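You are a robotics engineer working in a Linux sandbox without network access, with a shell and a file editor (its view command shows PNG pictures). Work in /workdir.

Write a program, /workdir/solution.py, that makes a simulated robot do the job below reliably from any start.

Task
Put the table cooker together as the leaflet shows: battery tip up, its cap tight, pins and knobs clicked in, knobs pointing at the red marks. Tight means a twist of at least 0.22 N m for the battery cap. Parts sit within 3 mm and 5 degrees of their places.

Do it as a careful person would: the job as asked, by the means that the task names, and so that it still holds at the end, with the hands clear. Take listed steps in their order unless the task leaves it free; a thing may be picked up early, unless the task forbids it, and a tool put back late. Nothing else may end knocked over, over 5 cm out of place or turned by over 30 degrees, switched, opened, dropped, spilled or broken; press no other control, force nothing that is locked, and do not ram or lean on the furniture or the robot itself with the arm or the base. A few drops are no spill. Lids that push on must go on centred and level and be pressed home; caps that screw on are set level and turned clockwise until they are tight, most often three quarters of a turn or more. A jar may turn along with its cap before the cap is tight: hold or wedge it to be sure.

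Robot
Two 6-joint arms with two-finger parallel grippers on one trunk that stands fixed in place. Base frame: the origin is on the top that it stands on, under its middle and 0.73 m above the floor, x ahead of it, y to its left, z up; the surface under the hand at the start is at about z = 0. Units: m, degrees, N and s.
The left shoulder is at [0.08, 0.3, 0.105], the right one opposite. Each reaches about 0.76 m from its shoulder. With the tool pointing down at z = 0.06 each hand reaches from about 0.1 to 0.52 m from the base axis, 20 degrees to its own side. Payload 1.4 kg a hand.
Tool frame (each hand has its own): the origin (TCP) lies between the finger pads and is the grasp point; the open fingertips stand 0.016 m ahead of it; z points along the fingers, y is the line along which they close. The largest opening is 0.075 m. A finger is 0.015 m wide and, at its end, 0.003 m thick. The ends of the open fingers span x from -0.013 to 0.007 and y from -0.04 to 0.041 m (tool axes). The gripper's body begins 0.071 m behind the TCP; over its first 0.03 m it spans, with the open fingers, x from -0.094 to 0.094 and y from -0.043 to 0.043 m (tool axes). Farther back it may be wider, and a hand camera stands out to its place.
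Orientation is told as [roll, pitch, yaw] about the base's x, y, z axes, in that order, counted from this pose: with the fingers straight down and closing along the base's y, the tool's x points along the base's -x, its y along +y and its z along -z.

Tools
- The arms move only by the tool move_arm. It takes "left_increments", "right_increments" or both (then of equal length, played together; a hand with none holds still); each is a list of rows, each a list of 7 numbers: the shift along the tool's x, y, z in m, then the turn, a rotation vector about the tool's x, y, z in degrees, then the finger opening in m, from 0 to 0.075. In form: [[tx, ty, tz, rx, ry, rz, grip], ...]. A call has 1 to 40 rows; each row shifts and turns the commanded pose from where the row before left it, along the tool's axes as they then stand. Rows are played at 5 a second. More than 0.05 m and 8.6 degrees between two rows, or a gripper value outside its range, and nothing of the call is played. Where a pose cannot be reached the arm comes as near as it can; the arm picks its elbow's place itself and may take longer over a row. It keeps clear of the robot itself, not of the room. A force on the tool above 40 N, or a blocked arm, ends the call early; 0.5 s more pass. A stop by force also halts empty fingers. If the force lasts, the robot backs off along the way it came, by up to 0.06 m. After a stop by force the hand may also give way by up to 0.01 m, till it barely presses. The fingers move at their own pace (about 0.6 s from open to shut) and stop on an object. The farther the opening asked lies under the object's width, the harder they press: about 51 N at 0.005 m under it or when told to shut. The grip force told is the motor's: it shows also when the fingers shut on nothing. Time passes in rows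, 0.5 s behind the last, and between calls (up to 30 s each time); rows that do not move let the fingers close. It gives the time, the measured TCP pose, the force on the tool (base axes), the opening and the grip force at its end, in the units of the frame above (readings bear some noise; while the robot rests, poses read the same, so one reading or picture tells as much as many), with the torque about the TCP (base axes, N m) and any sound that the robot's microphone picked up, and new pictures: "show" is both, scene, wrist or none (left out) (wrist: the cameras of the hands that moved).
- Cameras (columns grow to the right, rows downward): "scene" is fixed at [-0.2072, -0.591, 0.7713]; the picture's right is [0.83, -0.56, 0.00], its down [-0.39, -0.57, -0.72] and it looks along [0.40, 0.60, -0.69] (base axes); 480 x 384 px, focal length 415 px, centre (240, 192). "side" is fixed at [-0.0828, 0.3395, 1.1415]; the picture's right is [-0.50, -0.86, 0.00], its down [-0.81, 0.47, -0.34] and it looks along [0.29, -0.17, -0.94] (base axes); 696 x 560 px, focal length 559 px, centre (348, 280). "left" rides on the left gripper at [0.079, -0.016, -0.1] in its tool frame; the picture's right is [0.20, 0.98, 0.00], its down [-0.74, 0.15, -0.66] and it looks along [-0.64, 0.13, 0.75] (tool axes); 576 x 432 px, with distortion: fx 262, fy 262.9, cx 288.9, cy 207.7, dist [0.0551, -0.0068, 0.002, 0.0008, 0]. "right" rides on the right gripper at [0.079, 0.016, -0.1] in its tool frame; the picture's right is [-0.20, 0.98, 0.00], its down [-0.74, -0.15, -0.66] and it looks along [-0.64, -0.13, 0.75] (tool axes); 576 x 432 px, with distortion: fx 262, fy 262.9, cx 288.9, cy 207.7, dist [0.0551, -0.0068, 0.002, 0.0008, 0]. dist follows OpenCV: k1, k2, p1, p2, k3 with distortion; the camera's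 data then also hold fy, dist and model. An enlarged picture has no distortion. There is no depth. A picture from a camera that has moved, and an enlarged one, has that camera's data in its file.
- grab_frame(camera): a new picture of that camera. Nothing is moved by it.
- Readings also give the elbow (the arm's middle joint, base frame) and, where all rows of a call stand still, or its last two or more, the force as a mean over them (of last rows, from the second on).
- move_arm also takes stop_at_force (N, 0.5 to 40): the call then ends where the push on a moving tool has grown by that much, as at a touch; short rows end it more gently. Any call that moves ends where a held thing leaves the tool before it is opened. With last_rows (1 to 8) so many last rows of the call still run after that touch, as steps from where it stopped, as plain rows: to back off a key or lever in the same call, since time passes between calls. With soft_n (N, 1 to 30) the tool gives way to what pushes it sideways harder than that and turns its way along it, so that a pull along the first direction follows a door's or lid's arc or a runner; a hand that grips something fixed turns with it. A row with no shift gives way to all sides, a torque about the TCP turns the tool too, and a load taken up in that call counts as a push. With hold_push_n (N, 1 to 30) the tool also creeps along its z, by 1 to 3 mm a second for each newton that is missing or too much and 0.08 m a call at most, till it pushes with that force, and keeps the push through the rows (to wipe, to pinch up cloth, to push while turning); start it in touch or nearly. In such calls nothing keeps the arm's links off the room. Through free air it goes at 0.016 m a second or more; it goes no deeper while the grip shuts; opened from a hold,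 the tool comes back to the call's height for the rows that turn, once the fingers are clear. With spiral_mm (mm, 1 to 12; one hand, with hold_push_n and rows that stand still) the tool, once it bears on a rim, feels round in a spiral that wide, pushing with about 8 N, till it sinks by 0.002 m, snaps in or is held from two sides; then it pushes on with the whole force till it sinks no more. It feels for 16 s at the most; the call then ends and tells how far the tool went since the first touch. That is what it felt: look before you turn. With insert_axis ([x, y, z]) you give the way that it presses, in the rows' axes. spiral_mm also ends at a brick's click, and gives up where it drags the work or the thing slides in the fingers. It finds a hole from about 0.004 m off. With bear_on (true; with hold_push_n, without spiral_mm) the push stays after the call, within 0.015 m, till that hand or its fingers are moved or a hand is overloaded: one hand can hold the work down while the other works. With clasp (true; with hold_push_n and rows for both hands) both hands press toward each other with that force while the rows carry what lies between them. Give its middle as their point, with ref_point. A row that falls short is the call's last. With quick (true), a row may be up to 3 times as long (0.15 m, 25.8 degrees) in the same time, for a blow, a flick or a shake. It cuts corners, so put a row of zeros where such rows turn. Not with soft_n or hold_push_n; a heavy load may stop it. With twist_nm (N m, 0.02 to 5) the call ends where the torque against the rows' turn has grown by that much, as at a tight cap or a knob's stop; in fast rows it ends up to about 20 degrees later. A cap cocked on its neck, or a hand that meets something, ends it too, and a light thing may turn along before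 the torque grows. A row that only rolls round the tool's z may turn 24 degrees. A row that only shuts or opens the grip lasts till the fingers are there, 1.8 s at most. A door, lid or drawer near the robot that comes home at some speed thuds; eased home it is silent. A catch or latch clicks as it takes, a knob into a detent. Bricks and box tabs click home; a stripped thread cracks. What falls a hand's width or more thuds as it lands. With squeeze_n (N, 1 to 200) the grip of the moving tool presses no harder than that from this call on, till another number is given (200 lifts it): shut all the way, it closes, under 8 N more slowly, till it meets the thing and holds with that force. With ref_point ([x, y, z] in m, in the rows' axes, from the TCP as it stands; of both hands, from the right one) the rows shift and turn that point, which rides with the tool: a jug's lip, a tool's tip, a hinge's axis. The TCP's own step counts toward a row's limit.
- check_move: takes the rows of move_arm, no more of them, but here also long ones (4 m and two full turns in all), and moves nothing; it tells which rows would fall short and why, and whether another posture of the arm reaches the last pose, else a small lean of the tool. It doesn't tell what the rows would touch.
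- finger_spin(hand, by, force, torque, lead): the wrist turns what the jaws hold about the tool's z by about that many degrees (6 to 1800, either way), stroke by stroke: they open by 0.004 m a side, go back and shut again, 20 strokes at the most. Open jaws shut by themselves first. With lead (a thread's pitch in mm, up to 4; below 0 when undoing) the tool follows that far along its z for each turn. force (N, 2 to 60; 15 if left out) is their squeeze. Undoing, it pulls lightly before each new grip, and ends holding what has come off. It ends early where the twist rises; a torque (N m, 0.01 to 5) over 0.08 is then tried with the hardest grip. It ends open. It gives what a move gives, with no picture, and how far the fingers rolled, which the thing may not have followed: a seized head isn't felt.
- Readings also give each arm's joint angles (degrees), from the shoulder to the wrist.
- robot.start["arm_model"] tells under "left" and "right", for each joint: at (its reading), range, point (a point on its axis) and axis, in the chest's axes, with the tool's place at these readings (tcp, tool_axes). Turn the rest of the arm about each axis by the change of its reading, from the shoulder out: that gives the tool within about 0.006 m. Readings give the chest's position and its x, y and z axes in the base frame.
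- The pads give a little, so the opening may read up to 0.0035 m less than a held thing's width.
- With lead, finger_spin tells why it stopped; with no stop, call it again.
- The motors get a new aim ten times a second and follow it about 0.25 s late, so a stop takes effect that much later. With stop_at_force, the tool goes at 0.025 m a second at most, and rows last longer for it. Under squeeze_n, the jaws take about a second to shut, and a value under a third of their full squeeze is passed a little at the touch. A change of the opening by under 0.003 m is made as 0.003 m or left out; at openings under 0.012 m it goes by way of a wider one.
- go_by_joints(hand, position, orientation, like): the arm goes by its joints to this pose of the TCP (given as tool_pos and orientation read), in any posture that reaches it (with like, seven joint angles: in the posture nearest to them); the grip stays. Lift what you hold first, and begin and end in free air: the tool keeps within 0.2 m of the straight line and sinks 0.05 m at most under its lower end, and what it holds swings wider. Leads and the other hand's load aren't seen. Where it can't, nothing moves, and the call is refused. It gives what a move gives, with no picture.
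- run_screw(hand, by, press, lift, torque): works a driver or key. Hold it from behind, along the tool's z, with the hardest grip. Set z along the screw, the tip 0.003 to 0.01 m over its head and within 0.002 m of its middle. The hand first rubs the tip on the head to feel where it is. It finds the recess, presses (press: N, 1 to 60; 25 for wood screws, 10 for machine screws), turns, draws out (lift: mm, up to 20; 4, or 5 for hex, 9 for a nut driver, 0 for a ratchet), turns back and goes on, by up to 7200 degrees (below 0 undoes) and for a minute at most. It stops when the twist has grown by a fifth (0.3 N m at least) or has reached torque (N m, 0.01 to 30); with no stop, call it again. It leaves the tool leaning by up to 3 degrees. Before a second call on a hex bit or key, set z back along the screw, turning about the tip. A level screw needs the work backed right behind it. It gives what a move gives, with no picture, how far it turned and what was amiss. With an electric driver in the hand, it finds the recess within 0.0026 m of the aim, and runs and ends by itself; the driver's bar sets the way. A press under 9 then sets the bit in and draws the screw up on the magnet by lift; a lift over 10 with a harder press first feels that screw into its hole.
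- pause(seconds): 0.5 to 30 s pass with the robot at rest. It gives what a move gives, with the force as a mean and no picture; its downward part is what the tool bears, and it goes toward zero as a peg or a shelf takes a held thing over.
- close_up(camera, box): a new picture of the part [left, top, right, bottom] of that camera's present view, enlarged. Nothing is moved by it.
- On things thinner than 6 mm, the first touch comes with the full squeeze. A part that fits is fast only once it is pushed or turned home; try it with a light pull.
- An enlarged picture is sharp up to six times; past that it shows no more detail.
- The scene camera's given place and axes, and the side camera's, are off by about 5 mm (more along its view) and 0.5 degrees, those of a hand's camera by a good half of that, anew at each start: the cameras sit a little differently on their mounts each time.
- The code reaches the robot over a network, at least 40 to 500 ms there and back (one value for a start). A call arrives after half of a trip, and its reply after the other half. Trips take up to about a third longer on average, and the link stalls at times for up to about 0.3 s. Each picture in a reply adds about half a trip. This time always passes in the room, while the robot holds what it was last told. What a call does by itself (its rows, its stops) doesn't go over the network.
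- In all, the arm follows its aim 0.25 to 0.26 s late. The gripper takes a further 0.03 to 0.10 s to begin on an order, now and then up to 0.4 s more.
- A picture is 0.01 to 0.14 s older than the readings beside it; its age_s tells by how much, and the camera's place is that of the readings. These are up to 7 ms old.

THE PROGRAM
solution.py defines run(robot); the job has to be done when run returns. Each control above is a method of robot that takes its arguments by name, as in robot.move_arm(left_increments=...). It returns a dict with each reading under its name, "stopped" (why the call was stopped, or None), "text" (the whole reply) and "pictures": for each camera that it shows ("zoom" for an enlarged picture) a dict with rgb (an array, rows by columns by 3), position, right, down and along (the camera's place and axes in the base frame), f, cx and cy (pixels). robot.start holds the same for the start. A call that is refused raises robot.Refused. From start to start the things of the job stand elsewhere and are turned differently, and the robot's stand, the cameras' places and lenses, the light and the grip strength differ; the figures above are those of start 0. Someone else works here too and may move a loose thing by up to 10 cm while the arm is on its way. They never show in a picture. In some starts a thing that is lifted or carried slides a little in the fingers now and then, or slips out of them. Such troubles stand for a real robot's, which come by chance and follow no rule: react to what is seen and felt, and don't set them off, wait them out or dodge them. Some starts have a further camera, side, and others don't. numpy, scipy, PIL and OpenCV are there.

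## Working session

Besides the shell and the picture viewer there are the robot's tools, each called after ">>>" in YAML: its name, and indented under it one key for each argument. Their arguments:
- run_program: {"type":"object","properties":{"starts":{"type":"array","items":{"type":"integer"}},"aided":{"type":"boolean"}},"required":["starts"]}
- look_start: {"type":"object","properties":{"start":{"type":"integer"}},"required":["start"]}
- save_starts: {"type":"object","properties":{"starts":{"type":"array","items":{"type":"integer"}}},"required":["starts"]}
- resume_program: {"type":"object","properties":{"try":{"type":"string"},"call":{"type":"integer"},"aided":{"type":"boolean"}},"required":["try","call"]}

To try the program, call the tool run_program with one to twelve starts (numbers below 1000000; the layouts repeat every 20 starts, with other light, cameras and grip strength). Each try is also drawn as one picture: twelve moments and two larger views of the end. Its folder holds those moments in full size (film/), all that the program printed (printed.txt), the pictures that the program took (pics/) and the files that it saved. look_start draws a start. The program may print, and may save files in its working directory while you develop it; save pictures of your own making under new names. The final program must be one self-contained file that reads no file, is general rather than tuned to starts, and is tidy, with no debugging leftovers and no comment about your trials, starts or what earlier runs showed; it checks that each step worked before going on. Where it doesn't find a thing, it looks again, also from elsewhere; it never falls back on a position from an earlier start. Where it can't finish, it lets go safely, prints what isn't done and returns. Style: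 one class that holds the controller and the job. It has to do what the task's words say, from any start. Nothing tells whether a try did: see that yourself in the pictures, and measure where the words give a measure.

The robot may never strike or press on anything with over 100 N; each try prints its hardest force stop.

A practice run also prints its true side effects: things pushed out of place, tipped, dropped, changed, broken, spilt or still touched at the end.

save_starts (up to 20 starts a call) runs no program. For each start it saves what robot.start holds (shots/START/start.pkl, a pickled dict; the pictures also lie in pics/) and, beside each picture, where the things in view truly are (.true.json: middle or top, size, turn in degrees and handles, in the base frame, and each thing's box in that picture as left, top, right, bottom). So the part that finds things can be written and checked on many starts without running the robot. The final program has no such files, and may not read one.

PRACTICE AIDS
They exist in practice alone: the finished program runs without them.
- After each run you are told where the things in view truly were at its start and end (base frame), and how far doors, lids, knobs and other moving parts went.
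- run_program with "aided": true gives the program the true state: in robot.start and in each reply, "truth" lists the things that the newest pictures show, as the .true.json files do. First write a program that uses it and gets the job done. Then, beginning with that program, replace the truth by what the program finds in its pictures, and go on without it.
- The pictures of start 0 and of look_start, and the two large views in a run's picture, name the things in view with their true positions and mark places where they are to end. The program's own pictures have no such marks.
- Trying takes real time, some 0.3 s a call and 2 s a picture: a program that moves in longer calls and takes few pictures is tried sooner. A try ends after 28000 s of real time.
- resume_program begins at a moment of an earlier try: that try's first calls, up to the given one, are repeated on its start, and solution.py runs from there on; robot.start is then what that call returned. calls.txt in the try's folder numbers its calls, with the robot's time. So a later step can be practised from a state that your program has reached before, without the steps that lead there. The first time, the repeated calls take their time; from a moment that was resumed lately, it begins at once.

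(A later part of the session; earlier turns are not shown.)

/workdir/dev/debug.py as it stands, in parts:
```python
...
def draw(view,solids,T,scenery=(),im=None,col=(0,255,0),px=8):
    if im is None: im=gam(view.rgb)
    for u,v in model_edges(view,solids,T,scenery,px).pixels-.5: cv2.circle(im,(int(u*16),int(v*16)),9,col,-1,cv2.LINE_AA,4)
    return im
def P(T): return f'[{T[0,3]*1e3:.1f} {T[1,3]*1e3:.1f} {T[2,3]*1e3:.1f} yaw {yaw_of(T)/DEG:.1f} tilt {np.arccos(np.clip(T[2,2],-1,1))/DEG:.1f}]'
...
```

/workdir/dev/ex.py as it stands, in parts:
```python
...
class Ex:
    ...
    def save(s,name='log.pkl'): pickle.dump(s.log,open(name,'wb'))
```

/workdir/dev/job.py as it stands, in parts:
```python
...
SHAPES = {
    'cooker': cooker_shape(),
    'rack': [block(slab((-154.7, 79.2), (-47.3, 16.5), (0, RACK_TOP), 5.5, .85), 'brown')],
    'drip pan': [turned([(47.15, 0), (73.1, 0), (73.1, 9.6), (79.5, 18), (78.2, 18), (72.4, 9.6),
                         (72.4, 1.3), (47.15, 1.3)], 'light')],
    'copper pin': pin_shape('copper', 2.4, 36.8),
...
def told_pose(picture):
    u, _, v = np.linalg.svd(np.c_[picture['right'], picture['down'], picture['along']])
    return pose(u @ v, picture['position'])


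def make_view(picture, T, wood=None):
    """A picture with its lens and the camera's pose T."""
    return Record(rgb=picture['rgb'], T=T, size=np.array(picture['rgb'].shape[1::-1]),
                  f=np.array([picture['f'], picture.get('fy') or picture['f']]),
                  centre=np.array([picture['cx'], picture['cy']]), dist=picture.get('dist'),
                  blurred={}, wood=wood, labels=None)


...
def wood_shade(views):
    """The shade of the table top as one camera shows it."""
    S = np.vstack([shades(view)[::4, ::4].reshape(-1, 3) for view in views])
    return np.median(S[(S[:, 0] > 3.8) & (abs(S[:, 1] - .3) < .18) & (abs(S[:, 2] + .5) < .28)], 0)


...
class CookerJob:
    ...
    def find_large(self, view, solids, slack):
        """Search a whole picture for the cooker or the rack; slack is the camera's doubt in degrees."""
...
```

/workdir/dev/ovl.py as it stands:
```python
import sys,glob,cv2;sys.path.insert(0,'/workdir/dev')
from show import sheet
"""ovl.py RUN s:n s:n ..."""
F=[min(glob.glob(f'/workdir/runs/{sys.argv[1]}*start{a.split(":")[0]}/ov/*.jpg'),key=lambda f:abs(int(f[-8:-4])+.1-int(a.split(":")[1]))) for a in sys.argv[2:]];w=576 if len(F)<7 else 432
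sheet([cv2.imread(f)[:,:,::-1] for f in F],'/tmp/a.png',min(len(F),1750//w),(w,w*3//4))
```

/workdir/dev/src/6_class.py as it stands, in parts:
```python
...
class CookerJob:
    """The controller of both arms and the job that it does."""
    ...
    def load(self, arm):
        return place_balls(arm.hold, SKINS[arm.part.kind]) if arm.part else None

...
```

```bash
cd /workdir/dev; cat src/9a_plan.py; cat src/1_base.py
```

```text
    # ------------------------------------------------------------ planning

    def site(self, part, T, role, grasps=None):
        """A place where a part is picked up ('source'), put down ('stage') or put in ('seat')."""
        low = apply(T, SKINS[part.kind][:, :3])[:, 2].min()
        rise = clear_height(part.kind) + .025 - 2.5 * self.daring if role == 'seat' or low > 2 * MM else .04
        poses, grasps = symmetries(part.kind, T), grasps or GRASPS[part.kind]
        if role == 'stage' and len(poses) > 4:
            poses = poses[::2]
        tools = np.array([shift(z=grasp.drop * (role == 'seat')) @ poses @ grasp.T for grasp in grasps])
        costs, usable = np.full((2, *tools.shape[:2]), np.inf), tools[..., 2, 2] < -.4
        for arm, cost in zip(self.arms, costs):
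            U = tools[usable]
            there, *above = self.postures(arm, np.array([U, shift(z=rise) @ U, raised(U, rise)]))[1]
            room = np.minimum(there, np.min(above, 0) + self.daring / (2 * MM) * DEG)
            sight = (U @ arm.mount)[:, :3, 3] - apply(T, middle_of(part.kind))
            steepness = np.arcsin(sight[:, 2] / norm(sight, axis=1))
            cost[usable] = (np.where(room < 2.5 * DEG, np.inf, np.maximum(1.6 - room / (10 * DEG), 0) ** 2)
                            + np.maximum(2 - steepness / (22 * DEG), 0) ** 2 * (2 if role == 'seat' else .5)
                            + 4 * (1 + U[:, 2, 2]) ** 2)
        costs += np.array([grasp.cost for grasp in grasps])[:, None] / 2
        for tool in self.setbacks[part.kind]:
            costs += 4 * np.exp(-(((tools - tool) / [.65, .65, .65, .04]) ** 2).sum((2, 3)))
        return Record(part=part, T=T, role=role, rise=rise, poses=poses, grasps=grasps, tools=tools, costs=costs,
                      checked=np.zeros(costs.shape, bool))

    def check_site(self, site, a, g, every=False):
        """Add the cost of near misses to the best unchecked ways for one arm and grasp; tells if any was due."""
        arm, costs, checked, push = self.arms[a], site.costs[a, g], site.checked[a, g], FITS[site.part.kind][2]
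        if checked[costs.argmin()] and not every or costs[~checked].min(initial=np.inf) == np.inf:
            return False
        due = [k for k in np.argsort(costs) if not checked[k] and costs[k] < np.inf][:6]
        tools = raised(site.tools[g, due][:, None], np.array([0, .3, .65, 1]) * site.rise)
        opening = site.grasps[g].opening if site.role == 'source' else site.grasps[g].release
        costs[due] += self.crowding(arm, tools, opening, site.part)
        if site.role != 'seat':
            costs[due] += self.blindness(arm, tools[:, 0], site.part)
        elif push:
            costs[due] += self.strain(arm, tools[:, 0], push + 3)
        checked[due] = True
        return True

    def blindness(self, arm, tools, part):
        """For tool poses, a cost for other things between the camera and the finger tips."""
        line = apply(tools, np.linspace(.008 * Z, arm.mount[:3, 3], 30)[2:18])
        gap = self.room_at(line.reshape(-1, 3), [part]).reshape(len(tools), -1).min(1)
        return 1.5 * np.clip(1 - gap / (4 * MM), 0, 2.5) ** 2

    def strain(self, arm, tools, push):
        """For tool poses, a cost for how far the aim of a push lies past the joints' ends or inside the arm."""
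        q = inverse(arm.root, tools)[0]
        aims = q - arm.zero + push * push_lead(arm.root, q, np.zeros(3))
        beyond = np.maximum(aims - JOINT_MAX, JOINT_MIN - aims).max(1)
        inside_arm = -own_gap(links(arm.root, aims))
        return np.maximum(beyond / (3 * DEG), 0) ** 2 + np.maximum(inside_arm / (5 * MM), 0) ** 2

    def crowding(self, arm, tools, opening, part):
        """For rows of tool poses, a cost for how near hand and arm come to anything but the part."""
        other, fingers = self.other(arm), 2 * len(FINGER_BALLS)
        reading, other.reading = other.reading, other.park - other.zero
        gap, height = self.gaps(arm, inverse(arm.root, tools.reshape(-1, 4, 4))[0], opening, skip=[part])
        other.reading = reading
        tips, rest, low, high = [values.reshape(len(tools), -1).min(1) for values in (
            gap[:, :fingers], gap[:, fingers:], height[:, :fingers], height[:, fingers:])]
        rest = np.minimum(rest, high)
        cost = (np.maximum(1 - tips / .008, 0) ** 2 * 2 + np.maximum(1 - rest / .025, 0) ** 2 * 3
                + np.maximum(.5 - low / MM, 0) ** 2)
        return np.where(np.minimum.reduce([tips, rest - 2 * MM, low + 1.5 * MM]) > -self.daring, cost, np.inf)

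    def seat_of(self, part):
        """Where a part belongs; the pot rests go with the wind guard, which has some play."""
        seat = self.cooker.T @ part.seat
        if part.kind == 'pot rest' and self.guard.done:
            return min(self.guard.T @ GUARD_SLOTS, key=lambda slot: norm(slot - seat))
        return seat

    def stages(self, part, grasps=None):
        """Free places to put a part down on its way; for a pot rest, slots of the rack and the guard."""
        if part.kind != 'pot rest':
            return self.spots(part, grasps)
        slots = [*(self.rack.T @ RACK_SLOTS), *(self.guard.T @ GUARD_SLOTS if self.guard.done else ())]
        return [self.site(part, T @ R, 'seat', grasps) for T in slots
                for R in HALF_TURNS if all(norm((T - thing.T)[:3, 3]) > .015 for thing in self.things())]

    def spots(self, part, grasps=None):
        """Free places to lay a part down."""
        spots = grid((.06, .56), (-.38, .7), .02, 5 * MM).reshape(-1, 3)
        radius = max(apply(lying_poses(part.kind)[0], SKINS[part.kind][:, :3])[:, :2].max(), .02)
        robot = np.vstack([POLE, *(np.r_[arm.root[:2, 3], 0, .17] for arm in self.arms)])
        room = np.minimum(self.room_at(spots, [part]), ball_gap(np.c_[spots, 0 * spots[:, 0]], robot)) - radius
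        poses = [T for T in lying_poses(part.kind) if part.kind not in PINS or abs(T[2, 2]) < .1]
        poses = poses[::5] if part.kind in KNOBS else poses[::2] if part.kind == 'wind guard' else poses
        places = [shift(x, y) @ poses[self.random.integers(len(poses))]
                  for x, y, _ in self.random.choice(spots[room > .018], 300)]
        if part.kind in PINS:
            places += [self.cooker.T @ shift(x * MM, y * MM, TOP * MM) @ T for x, y in LEDGES for T in poses]
        return [self.site(part, T, 'stage', grasps) for T in places]

    def best_move(self, source, target, limit=np.inf):
        """The cheapest arm and grasp for a move between two sites, checked as far as needed."""
        while True:
            costs = source.costs.min(2) + target.costs.min(2)
            a, g = np.unravel_index(costs.argmin(), costs.shape)
            if costs[a, g] >= limit:
                return None
            if not (self.check_site(source, a, g) or self.check_site(target, a, g)):
                take, put = [site.poses[site.costs[a, g].argmin()] for site in (source, target)]
                return Record(cost=costs[a, g], arm=self.arms[a], grasp=source.grasps[g], source=source,
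                              target=target, take=take, put=put, final=False)

    def relay(self, source, stages, seat=None, limit=np.inf):
        """A good move to one of the stages, counting the move from there on to the seat if one is given."""
        ends = [source, seat] if seat else [source]
        for site in ends:
            for a, g in np.ndindex(site.costs.shape[:2]):
                while self.check_site(site, a, g):
                    pass
        hopes = [sum((end.costs.min(2) + stage.costs.min(2)).min() for end in ends) for stage in stages]
        best = None
        for k in np.argsort(hopes):
            if hopes[k] + len(ends) >= limit:
                break
            onward = self.best_move(stages[k], seat, limit) if seat else Record(cost=0)
            move = onward and self.best_move(source, stages[k], limit - onward.cost)
            if move:
                best, limit = move, move.cost + onward.cost
        return best

    def plan(self, part):
        """The next move toward a part's seat; only if there is no other, one that may graze something."""
        for self.daring in np.array([0, 2.5, 5]) * MM:
            move = self.next_move(part)
            if move:
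                return move
        return None

    def next_move(self, part):
        """A move of a part, or of its twin that is hardest to reach: to its seat, or to where that is easier."""
        place = self.seat_of(part)
        twins = [twin for twin in self.parts if twin.kind == part.kind and not twin.done and twin.T is not None]
        twins.sort(key=lambda twin: (norm((twin.T - place)[:2, 3]) > .025, twin.T[2, 2] > .99,
                                     -norm((twin.T - self.left.root)[:2, 3])))
        sources = filter(self.can_use, (self.site(twin, twin.T, 'source') for twin in twins))
        source = next(sources, None)
        if source is None:
            return self.clear_way(twins[0])
        seat = self.site(source.part, place, 'seat')
        direct = self.best_move(source, seat)
        if direct:
            direct.final = True
            if direct.cost < DETOUR + 2:
                return direct
        if part.kind == 'pot rest':
            moves = filter(None, (self.shuffle(site, place) for site in [source, *sources]))
            return (source.T[2, 2] < .99 and (direct or self.stand_up(source))
                    or min(moves, key=lambda move: move.cost, default=None))
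        stages = self.stages(source.part)
        return (self.relay(source, stages, seat, direct.cost - DETOUR if direct else np.inf) or direct
                or self.can_use(seat) and self.relay(source, stages))

    def shuffle(self, source, place):
        """The first of the moves that take a pot rest from slot to slot into a seat, with the cost of them all."""
        sites = [self.site(source.part, place, 'seat'), source, *self.stages(source.part)]
        moves = [[self.best_move(start, end) for end in sites] for start in sites]
        costs = np.array([[move.cost + DETOUR if move else 0 for move in row] for row in moves])
        totals, onward = dijkstra(costs, indices=0, return_predecessors=True)
        if onward[1] < 0:
            return None
        return Record(**{**vars(moves[1][onward[1]]), 'cost': totals[1] - DETOUR, 'final': onward[1] == 0})

    def stand_up(self, source):
        """A move that stands a fallen pot rest in a slot, or lays it where that can be done."""
        slots, spots = self.stages(source.part), self.spots(source.part)
        detours = filter(None, (self.relay(source, spots, slot) for slot in slots))
        return self.relay(source, slots) or next(detours, None)

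    def choose_seat(self, part):
        """Give a pot rest the free seat that is hardest to fill, while the other slots can still help."""
        rests, self.daring = [rest for rest in self.parts if rest.kind == part.kind and not rest.done], 0
        if len(rests) > 1 and all(rest.T is not None for rest in rests):
            hardest = max(rests, key=lambda rest: getattr(self.next_move(rest), 'cost', np.inf))
            part.seat, hardest.seat = hardest.seat, part.seat

    def can_use(self, site):
        return self.best_move(site, site) is not None

    def clear_way(self, part):
        """A move that takes away a loose part which keeps the hand from another one."""
        loose = [other for other in without(self.things(), [part, self.cooker, self.rack]) if not other.done]
        for other in sorted(loose, key=lambda other: norm((other.T - part.T)[:2, 3]))[:4]:
            T, other.T = other.T, None
            helps, other.T = self.can_use(self.site(part, part.T, 'source')), T
            stages = [stage for stage in self.stages(other) if norm((stage.T - part.T)[:2, 3]) > .18] if helps else []
            move = stages and self.relay(self.site(other, T, 'source'), stages)
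            if move:
                return move
        return None

    def plan_held(self, arm, to_seat):
        """A move for the part in the hand as it really sits there: to its seat, or else to any free place."""
        part, grasps = arm.part, [Record(**{**vars(arm.grasp), 'T': inv(arm.hold)})]
        costs = np.array([[[0 if holder is arm else np.inf]] for holder in self.arms])
        hand = Record(part=part, grasps=grasps, poses=[None], costs=costs, checked=costs >= 0)
        move = to_seat and self.best_move(hand, self.site(part, self.seat_of(part), 'seat', grasps))
        if move:
            move.final = True
        move = move or self.relay(hand, self.stages(part, grasps)) or self.relay(hand, self.spots(part, grasps))
        if not move:
            raise RuntimeError(f'there is no place to put the {part.name} down')
        return move

    def plan_turning(self, cap):
        """A move that takes the cap on its neck, with the tool poses in its frame for a long clockwise stroke."""
        site, options, self.daring = self.site(cap, cap.T, 'source'), [], 0
        for a, g in np.ndindex(site.costs.shape[:2]):
            while self.check_site(site, a, g, every=True):
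                pass
            for steps in range(1, 16):
                costs = site.costs[a, g][np.arange(36)[:, None] - np.arange(steps + 1)].max(1) + 40 / steps
                options.append((costs.min(), a, g, costs.argmin(), steps))
        cost, a, g, first, steps = min(options)
        if cost == np.inf:
            raise RuntimeError('the hands have no room to turn the cap')
        arc = turn(2, (first - np.linspace(0, steps, 4 * steps + 1)) * 10 * DEG) @ site.grasps[g].T
        return Record(arm=self.arms[a], grasp=site.grasps[g], source=site, take=site.poses[first], arc=arc)

"""Put the table cooker together as its leaflet shows.

The hand cameras find the things by colour and measure them by fitting their
edges. Views of the cooker calibrate both arms. Each part is then fetched with
a planned grasp, lined up over its seat, eased in and checked in a picture.
Lengths are in metres and angles in radians; shapes are drawn in millimetres.
"""
import re
from contextlib import suppress
from itertools import product
from types import SimpleNamespace as Record

import cv2
import numpy as np
from scipy.optimize import least_squares
from scipy.sparse.csgraph import dijkstra
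from scipy.spatial import ConvexHull, cKDTree
from scipy.spatial.transform import Rotation

MM, DEG = 1e-3, np.pi / 180
X, Y, Z = np.eye(3)
norm, inv = np.linalg.norm, np.linalg.inv


# ---------------------------------------------------------------- poses

def pose(R=np.eye(3), p=(0, 0, 0)):
    p = np.asarray(p, float)
    T = np.zeros(np.broadcast_shapes(R.shape[:-2], p.shape[:-1]) + (4, 4))
    T[..., :3, :3], T[..., :3, 3], T[..., 3, 3] = R, p, 1
    return T


def shift(x=0, y=0, z=0):
    return pose(p=np.stack(np.broadcast_arrays(x, y, z), -1))


def turn(axis, angle):
    """Rotation about the x, y or z axis (0, 1, 2), as a pose."""
    T = pose(p=np.zeros(np.shape(angle) + (3,)))
    i, j = (axis + 1) % 3, (axis + 2) % 3
    T[..., i, i] = T[..., j, j] = np.cos(angle)
    T[..., j, i], T[..., i, j] = np.sin(angle), -np.sin(angle)
    return T


def apply(T, points):
    return np.asarray(points) @ np.swapaxes(T[..., :3, :3], -1, -2) + (
        T[:3, 3] if T.ndim == 2 else T[..., None, :3, 3])


def nudge(T, step):
    """T moved by a shift and a rotation vector in its own axes."""
    return T @ pose(Rotation.from_rotvec(step[..., 3:]).as_matrix(), step[..., :3])


def offset(A, B):
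    """The nudge that takes A to B."""
    D = inv(A) @ B
    return np.concatenate([D[..., :3, 3], Rotation.from_matrix(D[..., :3, :3]).as_rotvec()], -1)


def swing(a, b):
    """The shortest rotation that takes direction a to direction b."""
    axis = np.cross(a, b)
    angle = np.arctan2(norm(axis), a @ b)
    return pose(Rotation.from_rotvec(axis / (norm(axis) + 1e-12) * angle).as_matrix())


def yaw_of(T):
    return np.arctan2(T[1, 0], T[0, 0])


def upright(T, z=0):
    return shift(T[0, 3], T[1, 3], z) @ turn(2, yaw_of(T))


def raised(tools, height):
    """Tool poses drawn back by a height, as nearly upward as the plane of the fingers allows."""
    up = Z - tools[..., 2:3, 1] * tools[..., :3, 1]
    return pose(p=up * np.asarray(height)[..., None] / norm(up, axis=-1, keepdims=True)) @ tools


def carry_over(T):
    """Matrix that expresses a small nudge of a frame in the frame T inside it."""
    R, p = T[:3, :3], T[:3, 3]
    return np.block([[R.T, R.T @ np.cross(np.eye(3), p).T], [np.zeros((3, 3)), R.T]])


def spread(shifts, turns, frame=np.eye(4)):
    """Covariance of a pose that is uncertain by so many mm and degrees in the given frame."""
    sigma = np.r_[np.ones(3) * shifts * MM, np.ones(3) * turns * DEG]
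    A = carry_over(inv(frame)) * sigma
    return A @ A.T


# ---------------------------------------------------------------- the arms

SHOULDER = {'left': shift(.06, .3, .105), 'right': shift(.06, -.3, .105)}
UPPER_ARM, FOREARM, WRIST_LINK, ELBOW_BEND = .264, .2522, .074, 13.76 * DEG
WRIST_IN_TOOL = np.array([-.044, 0, -.1663])
DOWN = turn(1, np.pi)
JOINT_MIN = np.radians([-148, -88, 2, -88, -88, -118])
JOINT_MAX = np.radians([148, 118, 175, 88, 88, 118])
STIFFNESS = np.array([80, 80, 80, 10, 10, 10.])
OPEN = .075


def links(root, q):
    """Frames of the turret, upper arm, forearm, wrist and tool."""
    q0, q1, q2, q3, q4, q5 = np.moveaxis(q, -1, 0)
    turret = root @ turn(2, q0)
    upper = turret @ shift(.02) @ turn(1, q1 - np.pi / 2)
    fore = upper @ shift(UPPER_ARM) @ turn(1, q2 - ELBOW_BEND)
    wrist = fore @ shift(FOREARM) @ turn(1, q3 + ELBOW_BEND - np.pi / 2) @ shift(z=-WRIST_LINK)
    tool = wrist @ turn(0, -q4) @ turn(2, -q5) @ DOWN @ pose(p=-WRIST_IN_TOOL)
    return turret, upper, fore, wrist, tool


def forward(root, q):
    return links(root, q)[-1]


def inverse(root, T):
    """Joint angles for tool poses, and how far they stay inside their limits."""
    T = inv(root) @ T
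    wrist = T[..., :3, 3] + T[..., :3, :3] @ WRIST_IN_TOOL
    q0 = np.arctan2(wrist[..., 1], wrist[..., 0])
    M = turn(2, -q0) @ T @ DOWN
    pitch = np.arctan2(M[..., 0, 2], M[..., 2, 2])
    q4 = np.arcsin(np.clip(M[..., 1, 2], -1, 1))
    q5 = -np.arctan2(M[..., 1, 0], M[..., 1, 1])
    radius = norm(wrist[..., :2], axis=-1)
    r, z = radius - .02 + WRIST_LINK * np.sin(pitch), wrist[..., 2] + WRIST_LINK * np.cos(pitch)
    cosine = (r * r + z * z - UPPER_ARM ** 2 - FOREARM ** 2) / (2 * UPPER_ARM * FOREARM)
    bend = np.arccos(np.clip(cosine, -1, 1))
    q1 = np.pi / 2 - np.arctan2(z, r) - np.arctan2(FOREARM * np.sin(bend),
                                                   UPPER_ARM + FOREARM * np.cos(bend))
    q2 = bend + ELBOW_BEND
    q = np.stack([q0, q1, q2, pitch + np.pi - q1 - q2, q4, q5], -1)
    room = np.minimum(q - JOINT_MIN, JOINT_MAX - q).min(-1)
    return q, np.minimum.reduce([room, bend - .3, 10 * (radius - .06)])


def push_lead(root, q, point):
    """How far the joints must be led beyond postures for a point of the tool to push down with one newton."""
    heights = apply(forward(root, q[..., None, :] + 1e-6 * np.eye(7, 6)), point[None])[..., 0, 2]
    return (heights[..., 6:] - heights[..., :6]) / 1e-6 / STIFFNESS


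def shake(sizes):
    """Rows of a quick to and fro in all joints, in dead bands, that end on a zero."""
    return (sizes * np.resize([0, 1, 0, -1], len(sizes))[::-1])[:, None] * [1.3, 1, -1, 1, 1, 1]


def dead_band(q):
    """How far friction lets each joint trail its command; it grows with the load."""
    turret, upper, fore, wrist, _ = links(np.eye(4), q)
    shoulder, elbow, hand = [(link - turret)[:3, 3] @ turret[:3, 0] for link in (upper, fore, wrist)]
    at_elbow = 21 * (hand - elbow)
    at_shoulder = at_elbow + 31 * (elbow - shoulder)
    return np.radians([.3, .17 + .13 * abs(at_shoulder), .17 + .13 * abs(at_elbow), .75, .8, .7])
```

```bash
cd /workdir/dev; cat > t139.py <<'EOF'
from debug import *
import json,glob
from PIL import Image
d=glob.glob('/workdir/runs/024*start139')[0]
ims=[]
for n in ('004_scene','005_side'):
    m=json.load(open(f'{d}/pics/{n}.json'));pic={k:np.array(v) if isinstance(v,list) else v for k,v in m.items()};pic['rgb']=np.array(Image.open(f'{d}/pics/{n}.png').convert('RGB'))
    print(m.keys())
    view=make_view(pic,told_pose(pic));view.wood=wood_shade([view])
    f=CookerJob.find_large(None,view,SHAPES['cooker'],.6);print(n,f.score,P(f.T))
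    ims.append(cv2.resize(draw(view,SHAPES['cooker'],f.T,px=3),(696,560)))
Image.fromarray(np.hstack(ims)).save('/tmp/a.png')
EOF
python t139.py; sed -n 46,100p src/6_class.py
```

```text
dict_keys(['position', 'right', 'down', 'along', 'f', 'cx', 'cy', 'age_s'])
004_scene 0.3972748013144222 [669.0 354.4 -7.6 yaw -90.3 tilt 0.7]
dict_keys(['position', 'right', 'down', 'along', 'f', 'cx', 'cy', 'age_s'])
    return [leaflet_shape(foot, (side, side + LEAFLET_WIDTH)), leaflet_shape(foot, (-2, far))]


def on_chart(values, points):
    """The values of the cells under the points."""
    index = ((points - CELLS[0, 0])[:, :2] / (5 * MM)).round().astype(int)
    return values[tuple(np.clip(index, 0, np.array(values.shape) - 1).T)]


def without(things, others):
    return [thing for thing in things if not any(thing is other for other in others)]


def read_joints(reply, side):
    R = Rotation.from_euler('xyz', reply[side + '_orientation'], degrees=True).as_matrix()
    return inverse(SHOULDER[side], pose(R, reply[side + '_tool_pos']) @ DOWN)[0]


def interpolate(start, end, stride, angle):
    """Postures from start to end, so close that hand and wrist move by stride and turn by angle."""
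    *_, wrist, tool = links(np.eye(4), np.linspace(start, end, 9))
    steps = offset(tool[:-1], tool[1:])
    count = 8 * max(norm(steps[:, :3], axis=1).max() / stride, norm(steps[:, 3:], axis=1).max() / angle,
                    norm(np.diff(wrist[:, :3, 3], axis=0), axis=1).max() / stride)
    return np.linspace(start, end, int(count) + 2)


class CookerJob:
    """The controller of both arms and the job that it does."""

    def __init__(self, robot):
        self.robot, self.reply = robot, robot.start
        self.random = np.random.default_rng(1)
        self.arms = [self.new_arm(side) for side in SHOULDER]
        self.left, self.right = self.arms
        self.cooker, self.rack = [Record(name=kind, kind=kind, T=None, seen=[], done=True)
                                  for kind in ('cooker', 'rack')]
        self.parts = [Record(name=kind, kind=kind, seat=shift(x * MM, y * MM, z * MM) @ turn(2, angle * DEG), T=None,
                             last=None, merit=0, done=False) for kind, x, y, z, angle in STEPS]
        self.setbacks = {kind: [] for kind in FITS}
        self.guard = next(part for part in self.parts if part.kind == 'wind guard')
        self.wide_views, self.examined, self.hints = [], [], []
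        self.snapped, self.cap_turns, self.cap_tight = False, 0, False
        self.room = Record(T=shift(.6, .54), solids=WALLS + [leaflet_shape(-.21, (-2, 0))], screens=[])
        self.chart, self.clutter, self.headroom, self.daring = np.zeros(CELLS.shape), None, HIGH_HEADROOM, 0

    def new_arm(self, side):
        reading, picture = read_joints(self.reply, side), self.reply['pictures'][side]
        mount = inv(forward(SHOULDER[side], reading)) @ told_pose(picture)
        return Record(side=side, home=reading, reading=reading, aim=reading, zero=np.zeros(6), sag=np.zeros(6),
                      told_root=SHOULDER[side], root=SHOULDER[side], told_mount=mount, mount=mount,
                      lens=make_view(picture, mount), wood=None, grip=OPEN,
                      park=PARK * [1 if side == 'left' else -1, 1, 1, 1, 1, 1],
                      part=None, hold=None, anchor=None, grasp=None, barred=[], cooker_sights=[], finger_sights=[])
Traceback (most recent call last):
  File "/workdir/dev/t139.py", line 10, in <module>
    f=CookerJob.find_large(None,view,SHAPES['cooker'],.6);print(n,f.score,P(f.T))
                                                                            ^^^
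AttributeError: 'types.SimpleNamespace' object has no attribute 'T'
```

```bash
cd /workdir/dev; sed -i 's/;print(n,f.score,P(f.T))/;print(n,f.score)/; s/ims.append(cv2.resize(draw(view,SHAPES\[.cooker.\],f.T,px=3),(696,560)))/ims.append(cv2.resize(draw(view,SHAPES["cooker"],f.T,px=3) if f.score else pic["rgb"],(696,560)))/' t139.py; python t139.py; grep -n "def spot_large" -A32 src/5_colour.py; grep -n "def wood_shade" -A16 src/5_colour.py;  grep -n "def likeness" -A22 src/5_colour.py
```

```text
dict_keys(['position', 'right', 'down', 'along', 'f', 'cx', 'cy', 'age_s'])
004_scene 0.3972748013144222
dict_keys(['position', 'right', 'down', 'along', 'f', 'cx', 'cy', 'age_s'])
005_side 0
110:def spot_large(view, solids, count=4):
111-    """Likely poses of a big flat-topped thing, from its top's outline and colour."""
112-    step, top = 4 * MM, solids[0]
113-    pixels = project(view, apply(inv(view.T), cells := grid((-.1, .75), (-.3, .85), step, top.high[2])))
114-    shown = inside(view, pixels, 2).astype(np.float32)
115-    tones = cv2.GaussianBlur(sample(smoothed(view, .7), pixels), (0, 0), 1.2)
116-    gx, gy = cv2.Sobel(tones, -1, 0, 1) / 8, cv2.Sobel(tones, -1, 1, 0) / 8
117-    xx, yy, xy = (gx * gx).sum(2), (gy * gy).sum(2), (gx * gy).sum(2)
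118-    fields = [shown * g / (xx + yy + .02 ** 2) for g in (xx - yy, 2 * xy)]
119-    fields.append(shown * (colour_at(view, pixels) == COLOURS.index(top.colour)))
120-    middle = (top.low + top.high) / 2 * [1, 1, 0]
121-    points, tangents, _ = outline(solids, middle + 9 * Z + MM * X, step / 2)
122-    fill = grid(*np.c_[top.low, top.high][:2], step).reshape(-1, 3)
123-    r, found = int(norm(top.high - middle) / step) + 3, []
124-    for R in turn(2, np.arange(-180, 180, 4) * DEG):
125-        a, b = apply(R, tangents)[:, :2].T
126-        scores = 0
127-        for field, where, value in zip(fields, (points, points, fill), (b * b - a * a, -2 * a * b, .5)):
128-            kernel = np.zeros((2 * r + 1,) * 2, np.float32)
129-            np.add.at(kernel, tuple((apply(R, where - middle)[:, :2] / step + r + .5).astype(int).T),
130-                      value / len(where))
131-            scores = scores + cv2.filter2D(field, -1, kernel, borderType=cv2.BORDER_CONSTANT)
132-        best = np.unravel_index(scores.argmax(), scores.shape)
133-        found.append((scores[best], shift(*cells[best][:2]) @ R @ pose(p=-middle)))
134-    chosen = []
135-    for _, T in sorted(found, key=lambda f: -f[0]):
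136-        if all(norm(offset(U, T) * [30, 30, 30, 0, 0, 4]) > 1 for U in chosen):
137-            chosen.append(T)
138-    return chosen[:count]
139-
140-
141-def ball_gap(balls, others):
142-    """Distance of each ball from the nearest of the others."""
10:def wood_shade(views):
11-    """The shade of the table top as one camera shows it."""
12-    S = np.vstack([shades(view)[::4, ::4].reshape(-1, 3) for view in views])
13-    return np.median(S[(S[:, 0] > 3.8) & (abs(S[:, 1] - .3) < .18) & (abs(S[:, 2] + .5) < .28)], 0)
14-
15-
16-def colours(view):
17-    """For each pixel its index in COLOURS, judged against the table top."""
18-    if view.labels is None:
19-        bright, red, blue = np.moveaxis(shades(view) - view.wood, -1, 0)
20-        warm = red + .55 * blue
21-        wood = ((abs(blue) < .12) & (abs(warm) < .06) & (bright > -.8)).astype(np.float32)
22-        window = (int(.35 * view.f[0]) | 1,) * 2
23-        bright = bright - cv2.blur(bright * wood, window) / (cv2.blur(wood, window) + .003)
24-        view.labels = np.select(
25-            [(warm > .3) & (blue > -.6 * warm + .2), (warm > .15) & (red > .22), (blue < -.3) & (warm < -.1),
26-             blue > .6, (bright < -.35) & (blue > .14), blue > .16, warm > .055],
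40:def likeness(view, solids, T, scenery=()):
41-    """How well the picture's colours match solids at T, from 0 to 1."""
42-    frame = project(view, apply(inv(view.T), corners(solids, T)))
43-    low, high = np.maximum(frame.min(0) - 3, 0), np.minimum(frame.max(0) + 3, view.size)
44-    if (high - low).min() < 4:
45-        return 0
46-    pixels = np.stack(np.meshgrid(*np.linspace(low, high, 44).T), -1).reshape(-1, 2)
47-    eye, ends = view.T[:3, 3], apply(view.T, 2 * unproject(view, pixels))
48-    hits = [cast(S, apply(inv(U), eye), (ends - eye) @ U[:3, :3]) for S, U in [(solids, T), *scenery]]
49-    depths, which = np.array([t for t, _ in hits]), hits[0][1]
50-    wanted = np.array([COLOURS.index(s.colour) if s.colour else -1 for s in solids] + [-1])[which]
51-    own, bare = (wanted >= 0) & (depths.argmin(0) == 0), depths.min(0) == 1
52-    if own.sum() < 20:
53-        return 0
54-    found = colour_at(view, pixels)
55-    spill = (found[bare] == np.bincount(wanted[own]).argmax()).sum()
56-    return (found == wanted)[own].sum() / (own.sum() + spill)
57-
58-
59-def unexplained(view, solids, scenery, cell):
60-    """Weights for the cells of a picture: high near colours of the solids, less where the scenery accounts for them."""
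61-    wanted = [COLOURS.index(s.colour) for s in solids if s.colour]
62-    shape = edge_fields(view, cell)[0].shape
```

View /tmp/a.png

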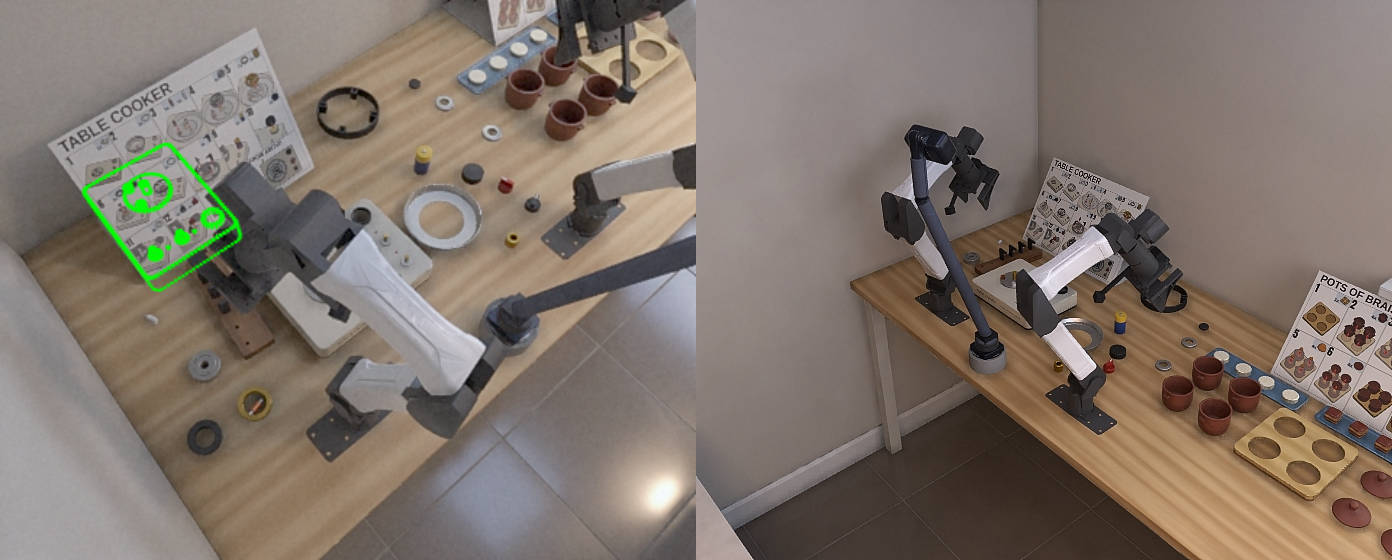

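```bash
cd /workdir/dev; python lg.py "024*start129" 268 462 -v | cut -c1-150 | awk 'NR<=400' | grep -v "^[0-9]* lower" | head -90; grep -n "sight_seat" ../runs/024*start129/log.txt | grep "<" | sed -n 1,40p | cut -c1-110
```

```text
268 SEATED copper pin v268 score 0.86 [-0.1 -0. -1.3 0.4 -1.3 -0. ]
268 > fit_part white pin[484.9 42.0 5.5 yaw -105.7 tilt 90.0] 
268 * white pin right final=True c5.4 t-45 [484.9 42.0 5.5 yaw 10.8 tilt 90.0] -> [279.7 151.5 62.0 yaw -171.3 tilt 0.0]
268 > approach 
274 match white pin v274 merit 0.78 score 0.84
274 < sight_part [489.1 47.3 5.9 yaw -105.4 tilt 89.9]
275 match wind guard v275 merit 0.00 score 0.00
275 * hemmed 1 False
277 settle x2 [5.1 2. 1. -0.3 0.7 0.4]
278 settle x1 [0.8 0.1 -0.3 -0.1 0.2 0.1]
279 match white pin v279 merit 0.84 score 0.88
279 < sight_part [489.9 45.6 6.6 yaw 76.1 tilt 90.0]
281 settle x2 [0.3 -0.1 0.2 -0. 0.1 0.1]
281 < approach [489.9 45.6 6.6 yaw 76.1 tilt 90.0]
282 grip 0.0 9.2 58.1
284 match white pin v284 merit 0.58 score 0.76
284 load change [-0.2 -0.3 0.9 -0.3 0.2 0. ] vs plan (tool) [1.1 -0.3 -0.3] opening 9.2
284 < pick True
288 match white pin v288 merit 0.64 score 0.83
288 load change [0.1 0.1 0.7 0. 0.1 0. ] vs plan (tool) [1.5 -0.2 -0.9] opening 9.2
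289 < sight_seat [278.6 151.6 62.5 yaw -171.2 tilt 0.2]
290 settle x1 [0.9 -0.6 1.3 -0. 0.4 0.2]
291 settle x1 [0.4 -0.7 0.2 0.1 0.1 0.2]
292 match white pin v292 merit 0.64 score 0.83
292 load change [0. -0. -0. -0.1 -0.1 -0. ] vs plan (tool) [1.4 -0.2 -0.9] opening 9.2
293 < sight_seat [279.6 151.7 63.3 yaw -171.4 tilt 0.3]
295 settle x2 [-0.1 -0.1 0.4 -0. 0.1 -0.1]
297 > coax right [279.6 151.7 63.3 yaw -171.4 tilt 0.3] 0.008493 
298 < coax True
299 > coax right [279.6 151.7 63.3 yaw -171.4 tilt 0.3] 0.008243 
300 < coax True
301 > coax right [279.6 151.7 63.3 yaw -171.4 tilt 0.3] 0.00789 
302 < coax True
303 > coax right [279.6 151.7 63.3 yaw -171.4 tilt 0.3] 0.00832 
304 < coax True
305 > coax right [279.6 151.7 63.3 yaw -171.4 tilt 0.3] 0.00786 
306 < coax True
307 > coax right [279.6 151.7 63.3 yaw -171.4 tilt 0.3] 0.008292 
308 < coax True
309 > coax right [279.6 151.7 63.3 yaw -171.4 tilt 0.3] 0.007612 
310 < coax True
311 > coax right [279.6 151.7 63.3 yaw -171.4 tilt 0.3] 0.007687 
312 < coax True
313 > coax right [279.6 151.7 63.3 yaw -171.4 tilt 0.3] 0.007575 
314 < coax True
315 > coax right [279.6 151.7 63.3 yaw -171.4 tilt 0.3] 0.008245 
316 < coax True
317 > coax right [279.6 151.7 63.3 yaw -171.4 tilt 0.3] 0.008309 
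318 < coax True
319 > coax right [279.6 151.7 63.3 yaw -171.4 tilt 0.3] 0.007436 
320 < coax True
321 > coax right [279.6 151.7 63.3 yaw -171.4 tilt 0.3] 0.007908 
322 < coax True
323 > coax right [279.6 151.7 63.3 yaw -171.4 tilt 0.3] 0.008071 
324 < coax True
325 > coax right [279.6 151.7 63.3 yaw -171.4 tilt 0.3] 0.008186 
326 < coax True
327 > coax right [279.6 151.7 63.3 yaw -171.4 tilt 0.3] 0.008269 
328 < coax True
329 > coax right [279.6 151.7 63.3 yaw -171.4 tilt 0.3] 0.007912 
330 < coax True
331 > coax right [279.6 151.7 63.3 yaw -171.4 tilt 0.3] 0.008341 
332 < coax True
333 > coax right [279.6 151.7 63.3 yaw -171.4 tilt 0.3] 0.007947 
334 < coax True
335 > coax right [279.6 151.7 63.3 yaw -171.4 tilt 0.3] 0.008496 
339 < coax True
340 > coax right [279.6 151.7 63.3 yaw -171.4 tilt 0.3] 0.008459 
341 < coax True
342 > coax right [279.6 151.7 63.3 yaw -171.4 tilt 0.3] 0.007949 
343 < coax True
344 > coax right [279.6 151.7 63.3 yaw -171.4 tilt 0.3] 0.007756 
345 < coax True
346 > coax right [279.6 151.7 63.3 yaw -171.4 tilt 0.3] 0.008597 
347 < coax True
348 > coax right [279.6 151.7 63.3 yaw -171.4 tilt 0.3] 0.008276 
352 < coax True
353 > coax right [279.6 151.7 63.3 yaw -171.4 tilt 0.3] 0.008261 
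354 < coax True
355 > coax right [279.6 151.7 63.3 yaw -171.4 tilt 0.3] 0.008158 
358 < coax True
359 > coax right [279.6 151.7 63.3 yaw -171.4 tilt 0.3] 0.007931 
360 < coax True
361 > coax right [279.6 151.7 63.3 yaw -171.4 tilt 0.3] 0.007299 
362 < coax True
363 > coax right [279.6 151.7 63.3 yaw -171.4 tilt 0.3] 0.007603 
364 < coax True
365 > coax right [279.6 151.7 63.3 yaw -171.4 tilt 0.3] 0.007343 
366 < coax True
367 > coax right [279.6 151.7 63.3 yaw -171.4 tilt 0.3] 0.007604 
63: 168     < sight_seat [304.8 176.4 55.0 yaw 138.7 tilt 0.1] cpu 0.3
70: 174     < sight_seat [306.3 175.8 55.9 yaw 138.6 tilt 0.3] cpu 0.5
83: 186     < sight_seat [304.5 176.5 55.2 yaw 138.8 tilt 0.3] cpu 0.4
161: 244     < sight_seat [277.6 204.8 62.5 yaw 89.1 tilt 0.5] cpu 0.7
167: 248     < sight_seat [277.5 204.6 62.1 yaw 89.0 tilt 0.4] cpu 0.7
186: 267    < sight_seat [277.2 204.4 62.4 yaw 89.2 tilt 0.5] cpu 0.8
219: 289     < sight_seat [278.6 151.6 62.5 yaw -171.2 tilt 0.2] cpu 0.8
225: 293     < sight_seat [279.6 151.7 63.3 yaw -171.4 tilt 0.3] cpu 0.8
411: 409     < sight_seat [279.6 151.6 64.3 yaw -171.4 tilt 0.4] cpu 0.7
426: 425     < sight_seat [278.3 152.6 64.2 yaw -171.2 tilt 0.3] cpu 0.9
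443: 442     < sight_seat [280.0 151.4 63.6 yaw -171.4 tilt 0.3] cpu 0.8
```

```bash
cd /workdir/dev; f=$(ls -d ../runs/024*start129); awk '$1>=295 && $1<=302' $f/log.txt | cut -c1-150; echo ...; awk '$1>=400 && $1<=464' $f/log.txt | grep -v "> \|match" | cut -c1-170 | sed 's/  */ /g'; for s in 120 122 124 125 127 128 129 133 135 136 137; do echo $s coax $(grep -c "> coax" ../runs/024*start$s/log.txt) calls $(tail -1 ../runs/024*start$s/calls.txt | cut -c1-40); done
```

```text
 295     settle x2 [-0.1 -0.1  0.4 -0.   0.1 -0.1] sag [ 0.15 -0.19 -0.27  0.02  0.24  0.19]
 295     > feed right [279.6 151.7 63.3 yaw -171.4 tilt 0.3] 0.009 0.0045 
 296      lower 6.5 -> 8.5 [ 0.1 -1.2  8.5 -0.3  0.4 -0.1] F [-0.5, -0.5, -0.5]
 297      lower 3.0 -> 8.5 [-1.9 -1.4  8.5 -0.4  0.8 -0.3] F [-0.2, 1.5, 0.2]
 297      > coax right [279.6 151.7 63.3 yaw -171.4 tilt 0.3] 0.008493 
 298       lower 8.5 -> 4.5 [ 1.8  0.8  4.6  0.5 -0.5  0.2] F [0.2, -1.8, 3.1]
 298      < coax True cpu 0.0
 299      lower 1.0 -> 8.2 [-0.3  2.1  8.3  0.3  1.2 -0.3] F [-2.1, -0.1, 1.4]
 299      > coax right [279.6 151.7 63.3 yaw -171.4 tilt 0.3] 0.008243 
 300       lower 8.2 -> 4.8 [ 1.3  0.9  4.8  0.4 -0.4 -0. ] F [-0.1, 0.6, 2.8]
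 300      < coax True cpu 0.0
 301      lower 1.3 -> 7.9 [-0.7  1.9  7.9  0.2  1.  -0.4] F [-0.9, -1.7, -0.2]
 301      > coax right [279.6 151.7 63.3 yaw -171.4 tilt 0.3] 0.00789 
 302       lower 7.9 -> 4.7 [ 1.5  1.   4.7  0.5 -0.4  0.1] F [0.6, -4.9, 0.5]
 302      < coax True cpu 0.0
...
 403 pressed F [-2.3, -3.3, 20.6] lead [ 0.2 6.63 5.57 5.18 -18.76 -0.05]
 404 < press False cpu 0.0
 407 settle x2 [-0.7 -1.2 11.7 -1. 1.8 -0.3] sag [ 0.59 -1. 0.15 -1. 1. 0.57]
 408 load change [ 0.2 -0. -1.1 0.4 -1.2 -0. ] vs plan (tool) [ 1.6 -0.1 -1.8] opening 9.5
 409 < sight_seat [279.6 151.6 64.3 yaw -171.4 tilt 0.4] cpu 0.7
 412 settle x3 [-1.4 -0.9 10.3 -1.1 1.3 -0.2] sag [ 0.88 -1. 0.35 -1. 1. 0.6 ]
 414 < feed 0.001563 cpu 0.0
 419 STOPPED stopped in row 6 (right hand): the arm was blocked (hand on something outside); the commanded pose is now the measured one
 419 pressed F [-0.3, 4.2, 4.5] lead [0. 0. 0. 0. 0. 0.]
 420 < press False cpu 0.0
 423 settle x2 [-2.2 -0. 13.3 -0.4 1.5 -0.3] sag [ 0.86 -1. -1. 0.84 1. 0.52]
 424 load change [-0. -0.1 0.1 -0.2 0.1 0. ] vs plan (tool) [ 1.7 -0.2 -1.8] opening 9.5
 425 < sight_seat [278.3 152.6 64.2 yaw -171.2 tilt 0.3] cpu 0.9
 428 settle x3 [ 0.1 0.1 10.1 -0.1 1. 0.1] sag [ 1. -1. -1. 1. 1. 0.57]
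 430 < feed 0.001379 cpu 0.0
 435 STOPPED stopped in row 6 (right hand): the arm was blocked (hand on something outside); the commanded pose is now the measured one
 435 EXTRA {'right hand out of reach, approached as far as the arm can': "row 5 (row 5: the arm would meet the robot's body; short by 0.005 m and 1.0 degrees)"}
 435 OORTEXT clock: 1051.8 left_tool_pos: [0.2402, 0.3448, 0.2738] left_orientation: [-1.8, -36.1, 17.1] left_contact_force: [-0.5, 0.4, 0.0] left_torque: [0.01, -0.
 436 pressed F [-0.6, 1.5, 1.2] lead [ 0.17 0. 0.18 -0.14 -0.54 -0.09]
 437 < press False cpu 0.0
 440 settle x2 [-2.3 1.7 -5.7 0.3 -0.5 -0.3] sag [ 0.13 -0.32 -0.33 0.13 0.33 0.22]
 441 load change [-0.2 -0.1 -0. -0.2 0.4 0. ] vs plan (tool) [ 1.8 -0.3 -1.7] opening 9.5
 442 < sight_seat [280.0 151.4 63.6 yaw -171.4 tilt 0.3] cpu 0.8
 445 settle x3 [-0.7 0.5 -0.1 -0. 0. 0. ] sag [-0.1 -0.3 -0.2 -0.13 0.17 0.01]
 451 < coax False cpu 0.0
 451 < feed 0.006992 cpu 0.0
 456 STOPPED stopped in row 5 (right hand): the arm was blocked (hand on something outside); the commanded pose is now the measured one
 456 pressed F [-0.9, 3.1, 4.6] lead [0. 0. 0. 0. 0. 0.]
 457 < press False cpu 0.0
 458 ! insert: RuntimeError('the white pin does not go in')
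 458 ! put: RuntimeError('the white pin does not go in')
 458 ! advance: RuntimeError('the white pin does not go in')
 460 PLAN held final=False c2.4 [323.0 -102.9 5.5 yaw 16.6 tilt 90.0]
 463 ! put: RuntimeError('the white pin has caught on something')
 463 ! recover: RuntimeError('the white pin has caught on something')
120 coax 5 calls 1001 2088.2 s move_arm
122 coax 5 calls 955 2027.5 s move_arm
124 coax 30 calls 1102 2611.6 s move_arm
125 coax 5 calls 1156 2810.2 s move_arm
127 coax 6 calls 1002 2394.3 s move_arm
128 coax 250 calls 1097 2844.7 s move_arm
129 coax 46 calls 822 2791.6 s move_arm
133 coax 7 calls 1061 2522.9 s move_arm
135 coax 264 calls 948 2982.3 s move_arm
136 coax 15 calls 1087 2623.4 s move_arm
137 coax 8 calls 1568 3584.1 s close_up
```

```bash
cd /workdir/dev; f=$(ls -d ../runs/024*start129); awk '$1>=392 && $1<=407' $f/log.txt | grep -v "> [cfs]\|match" | cut -c1-170 | sed 's/  */ /g'; ls $f/snap | sed -n 1,200p | tr '\n' ' ' | cut -c1-600; cat raw.py; python ovl.py 024 129:292 129:408 129:424 129:441 129:442 129:469
```

```text
 392 < coax True cpu 0.0
 393 lower 3.1 -> 8.2 [-4. -2.6 8.2 0. 0.6 -0.1] F [-1.2, 3.4, 1.4]
 394 lower 8.2 -> 6.7 [-2.4 -2.9 6.7 -0.1 -0.4 0.1] F [-1.3, -2.7, 2.6]
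 394 < coax True cpu 0.0
 395 lower 3.2 -> 7.8 [-5. -2.5 7.7 -0.5 0.7 -0.1] F [0.0, -3.2, -1.3]
 396 lower 7.8 -> 6.6 [-2.9 -2.1 6.6 0.2 -0.2 -0. ] F [0.0, -5.6, 1.2]
 399 < coax False cpu 0.0
 399 < feed 0.007133 cpu 0.6
 399 > press right 23 
 403 pressed F [-2.3, -3.3, 20.6] lead [ 0.2 6.63 5.57 5.18 -18.76 -0.05]
 404 < press False cpu 0.0
 404 > touch_up right 0.001867 
 405 lower 15.0 -> 3.1 [ 0.2 1.9 3.1 2.3 -2. 0.2] F [-0.8, 4.0, -1.9]
 407 settle x2 [-0.7 -1.2 11.7 -1. 1.8 -0.3] sag [ 0.59 -1. 0.15 -1. 1. 0.57]
0156.pkl 0159.pkl 0163.pkl 0167.pkl 0168.pkl 0173.pkl 0174.pkl 0186.pkl 0187.pkl 0193.pkl 0194.pkl 0203.pkl 0207.pkl 0213.pkl 0217.pkl 0230.pkl 0234.pkl 0239.pkl 0243.pkl 0244.pkl 0247.pkl 0248.pkl 0267.pkl 0268.pkl 0274.pkl 0275.pkl 0279.pkl 0284.pkl 0288.pkl 0289.pkl 0292.pkl 0293.pkl 0408.pkl 0409.pkl 0424.pkl 0425.pkl 0441.pkl 0442.pkl 0469.pkl 0475.pkl 0481.pkl 0492.pkl 0498.pkl 0504.pkl 0510.pkl 0516.pkl 0537.pkl 0543.pkl 0554.pkl 0575.pkl 0586.pkl 0592.pkl 0603.pkl 
import sys,glob;sys.path.insert(0,'/workdir/dev')
from debug import *
from show import sheet
"""raw.py RUN s:n ...: raw snapshots"""
I=[]
for a in sys.argv[2:]:
    s,n=a.split(':');f=min(glob.glob(f'/workdir/runs/{sys.argv[1]}*start{s}/snap/*.pkl'),key=lambda f:abs(int(f[-8:-4])+.1-int(n)))
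    I.append(gam(pickle.load(open(f,'rb'))[1].rgb,.55))
w=576 if len(I)<7 else 432
sheet(I,'/tmp/a.png',min(len(I),1750//w),(w,w*3//4))
```

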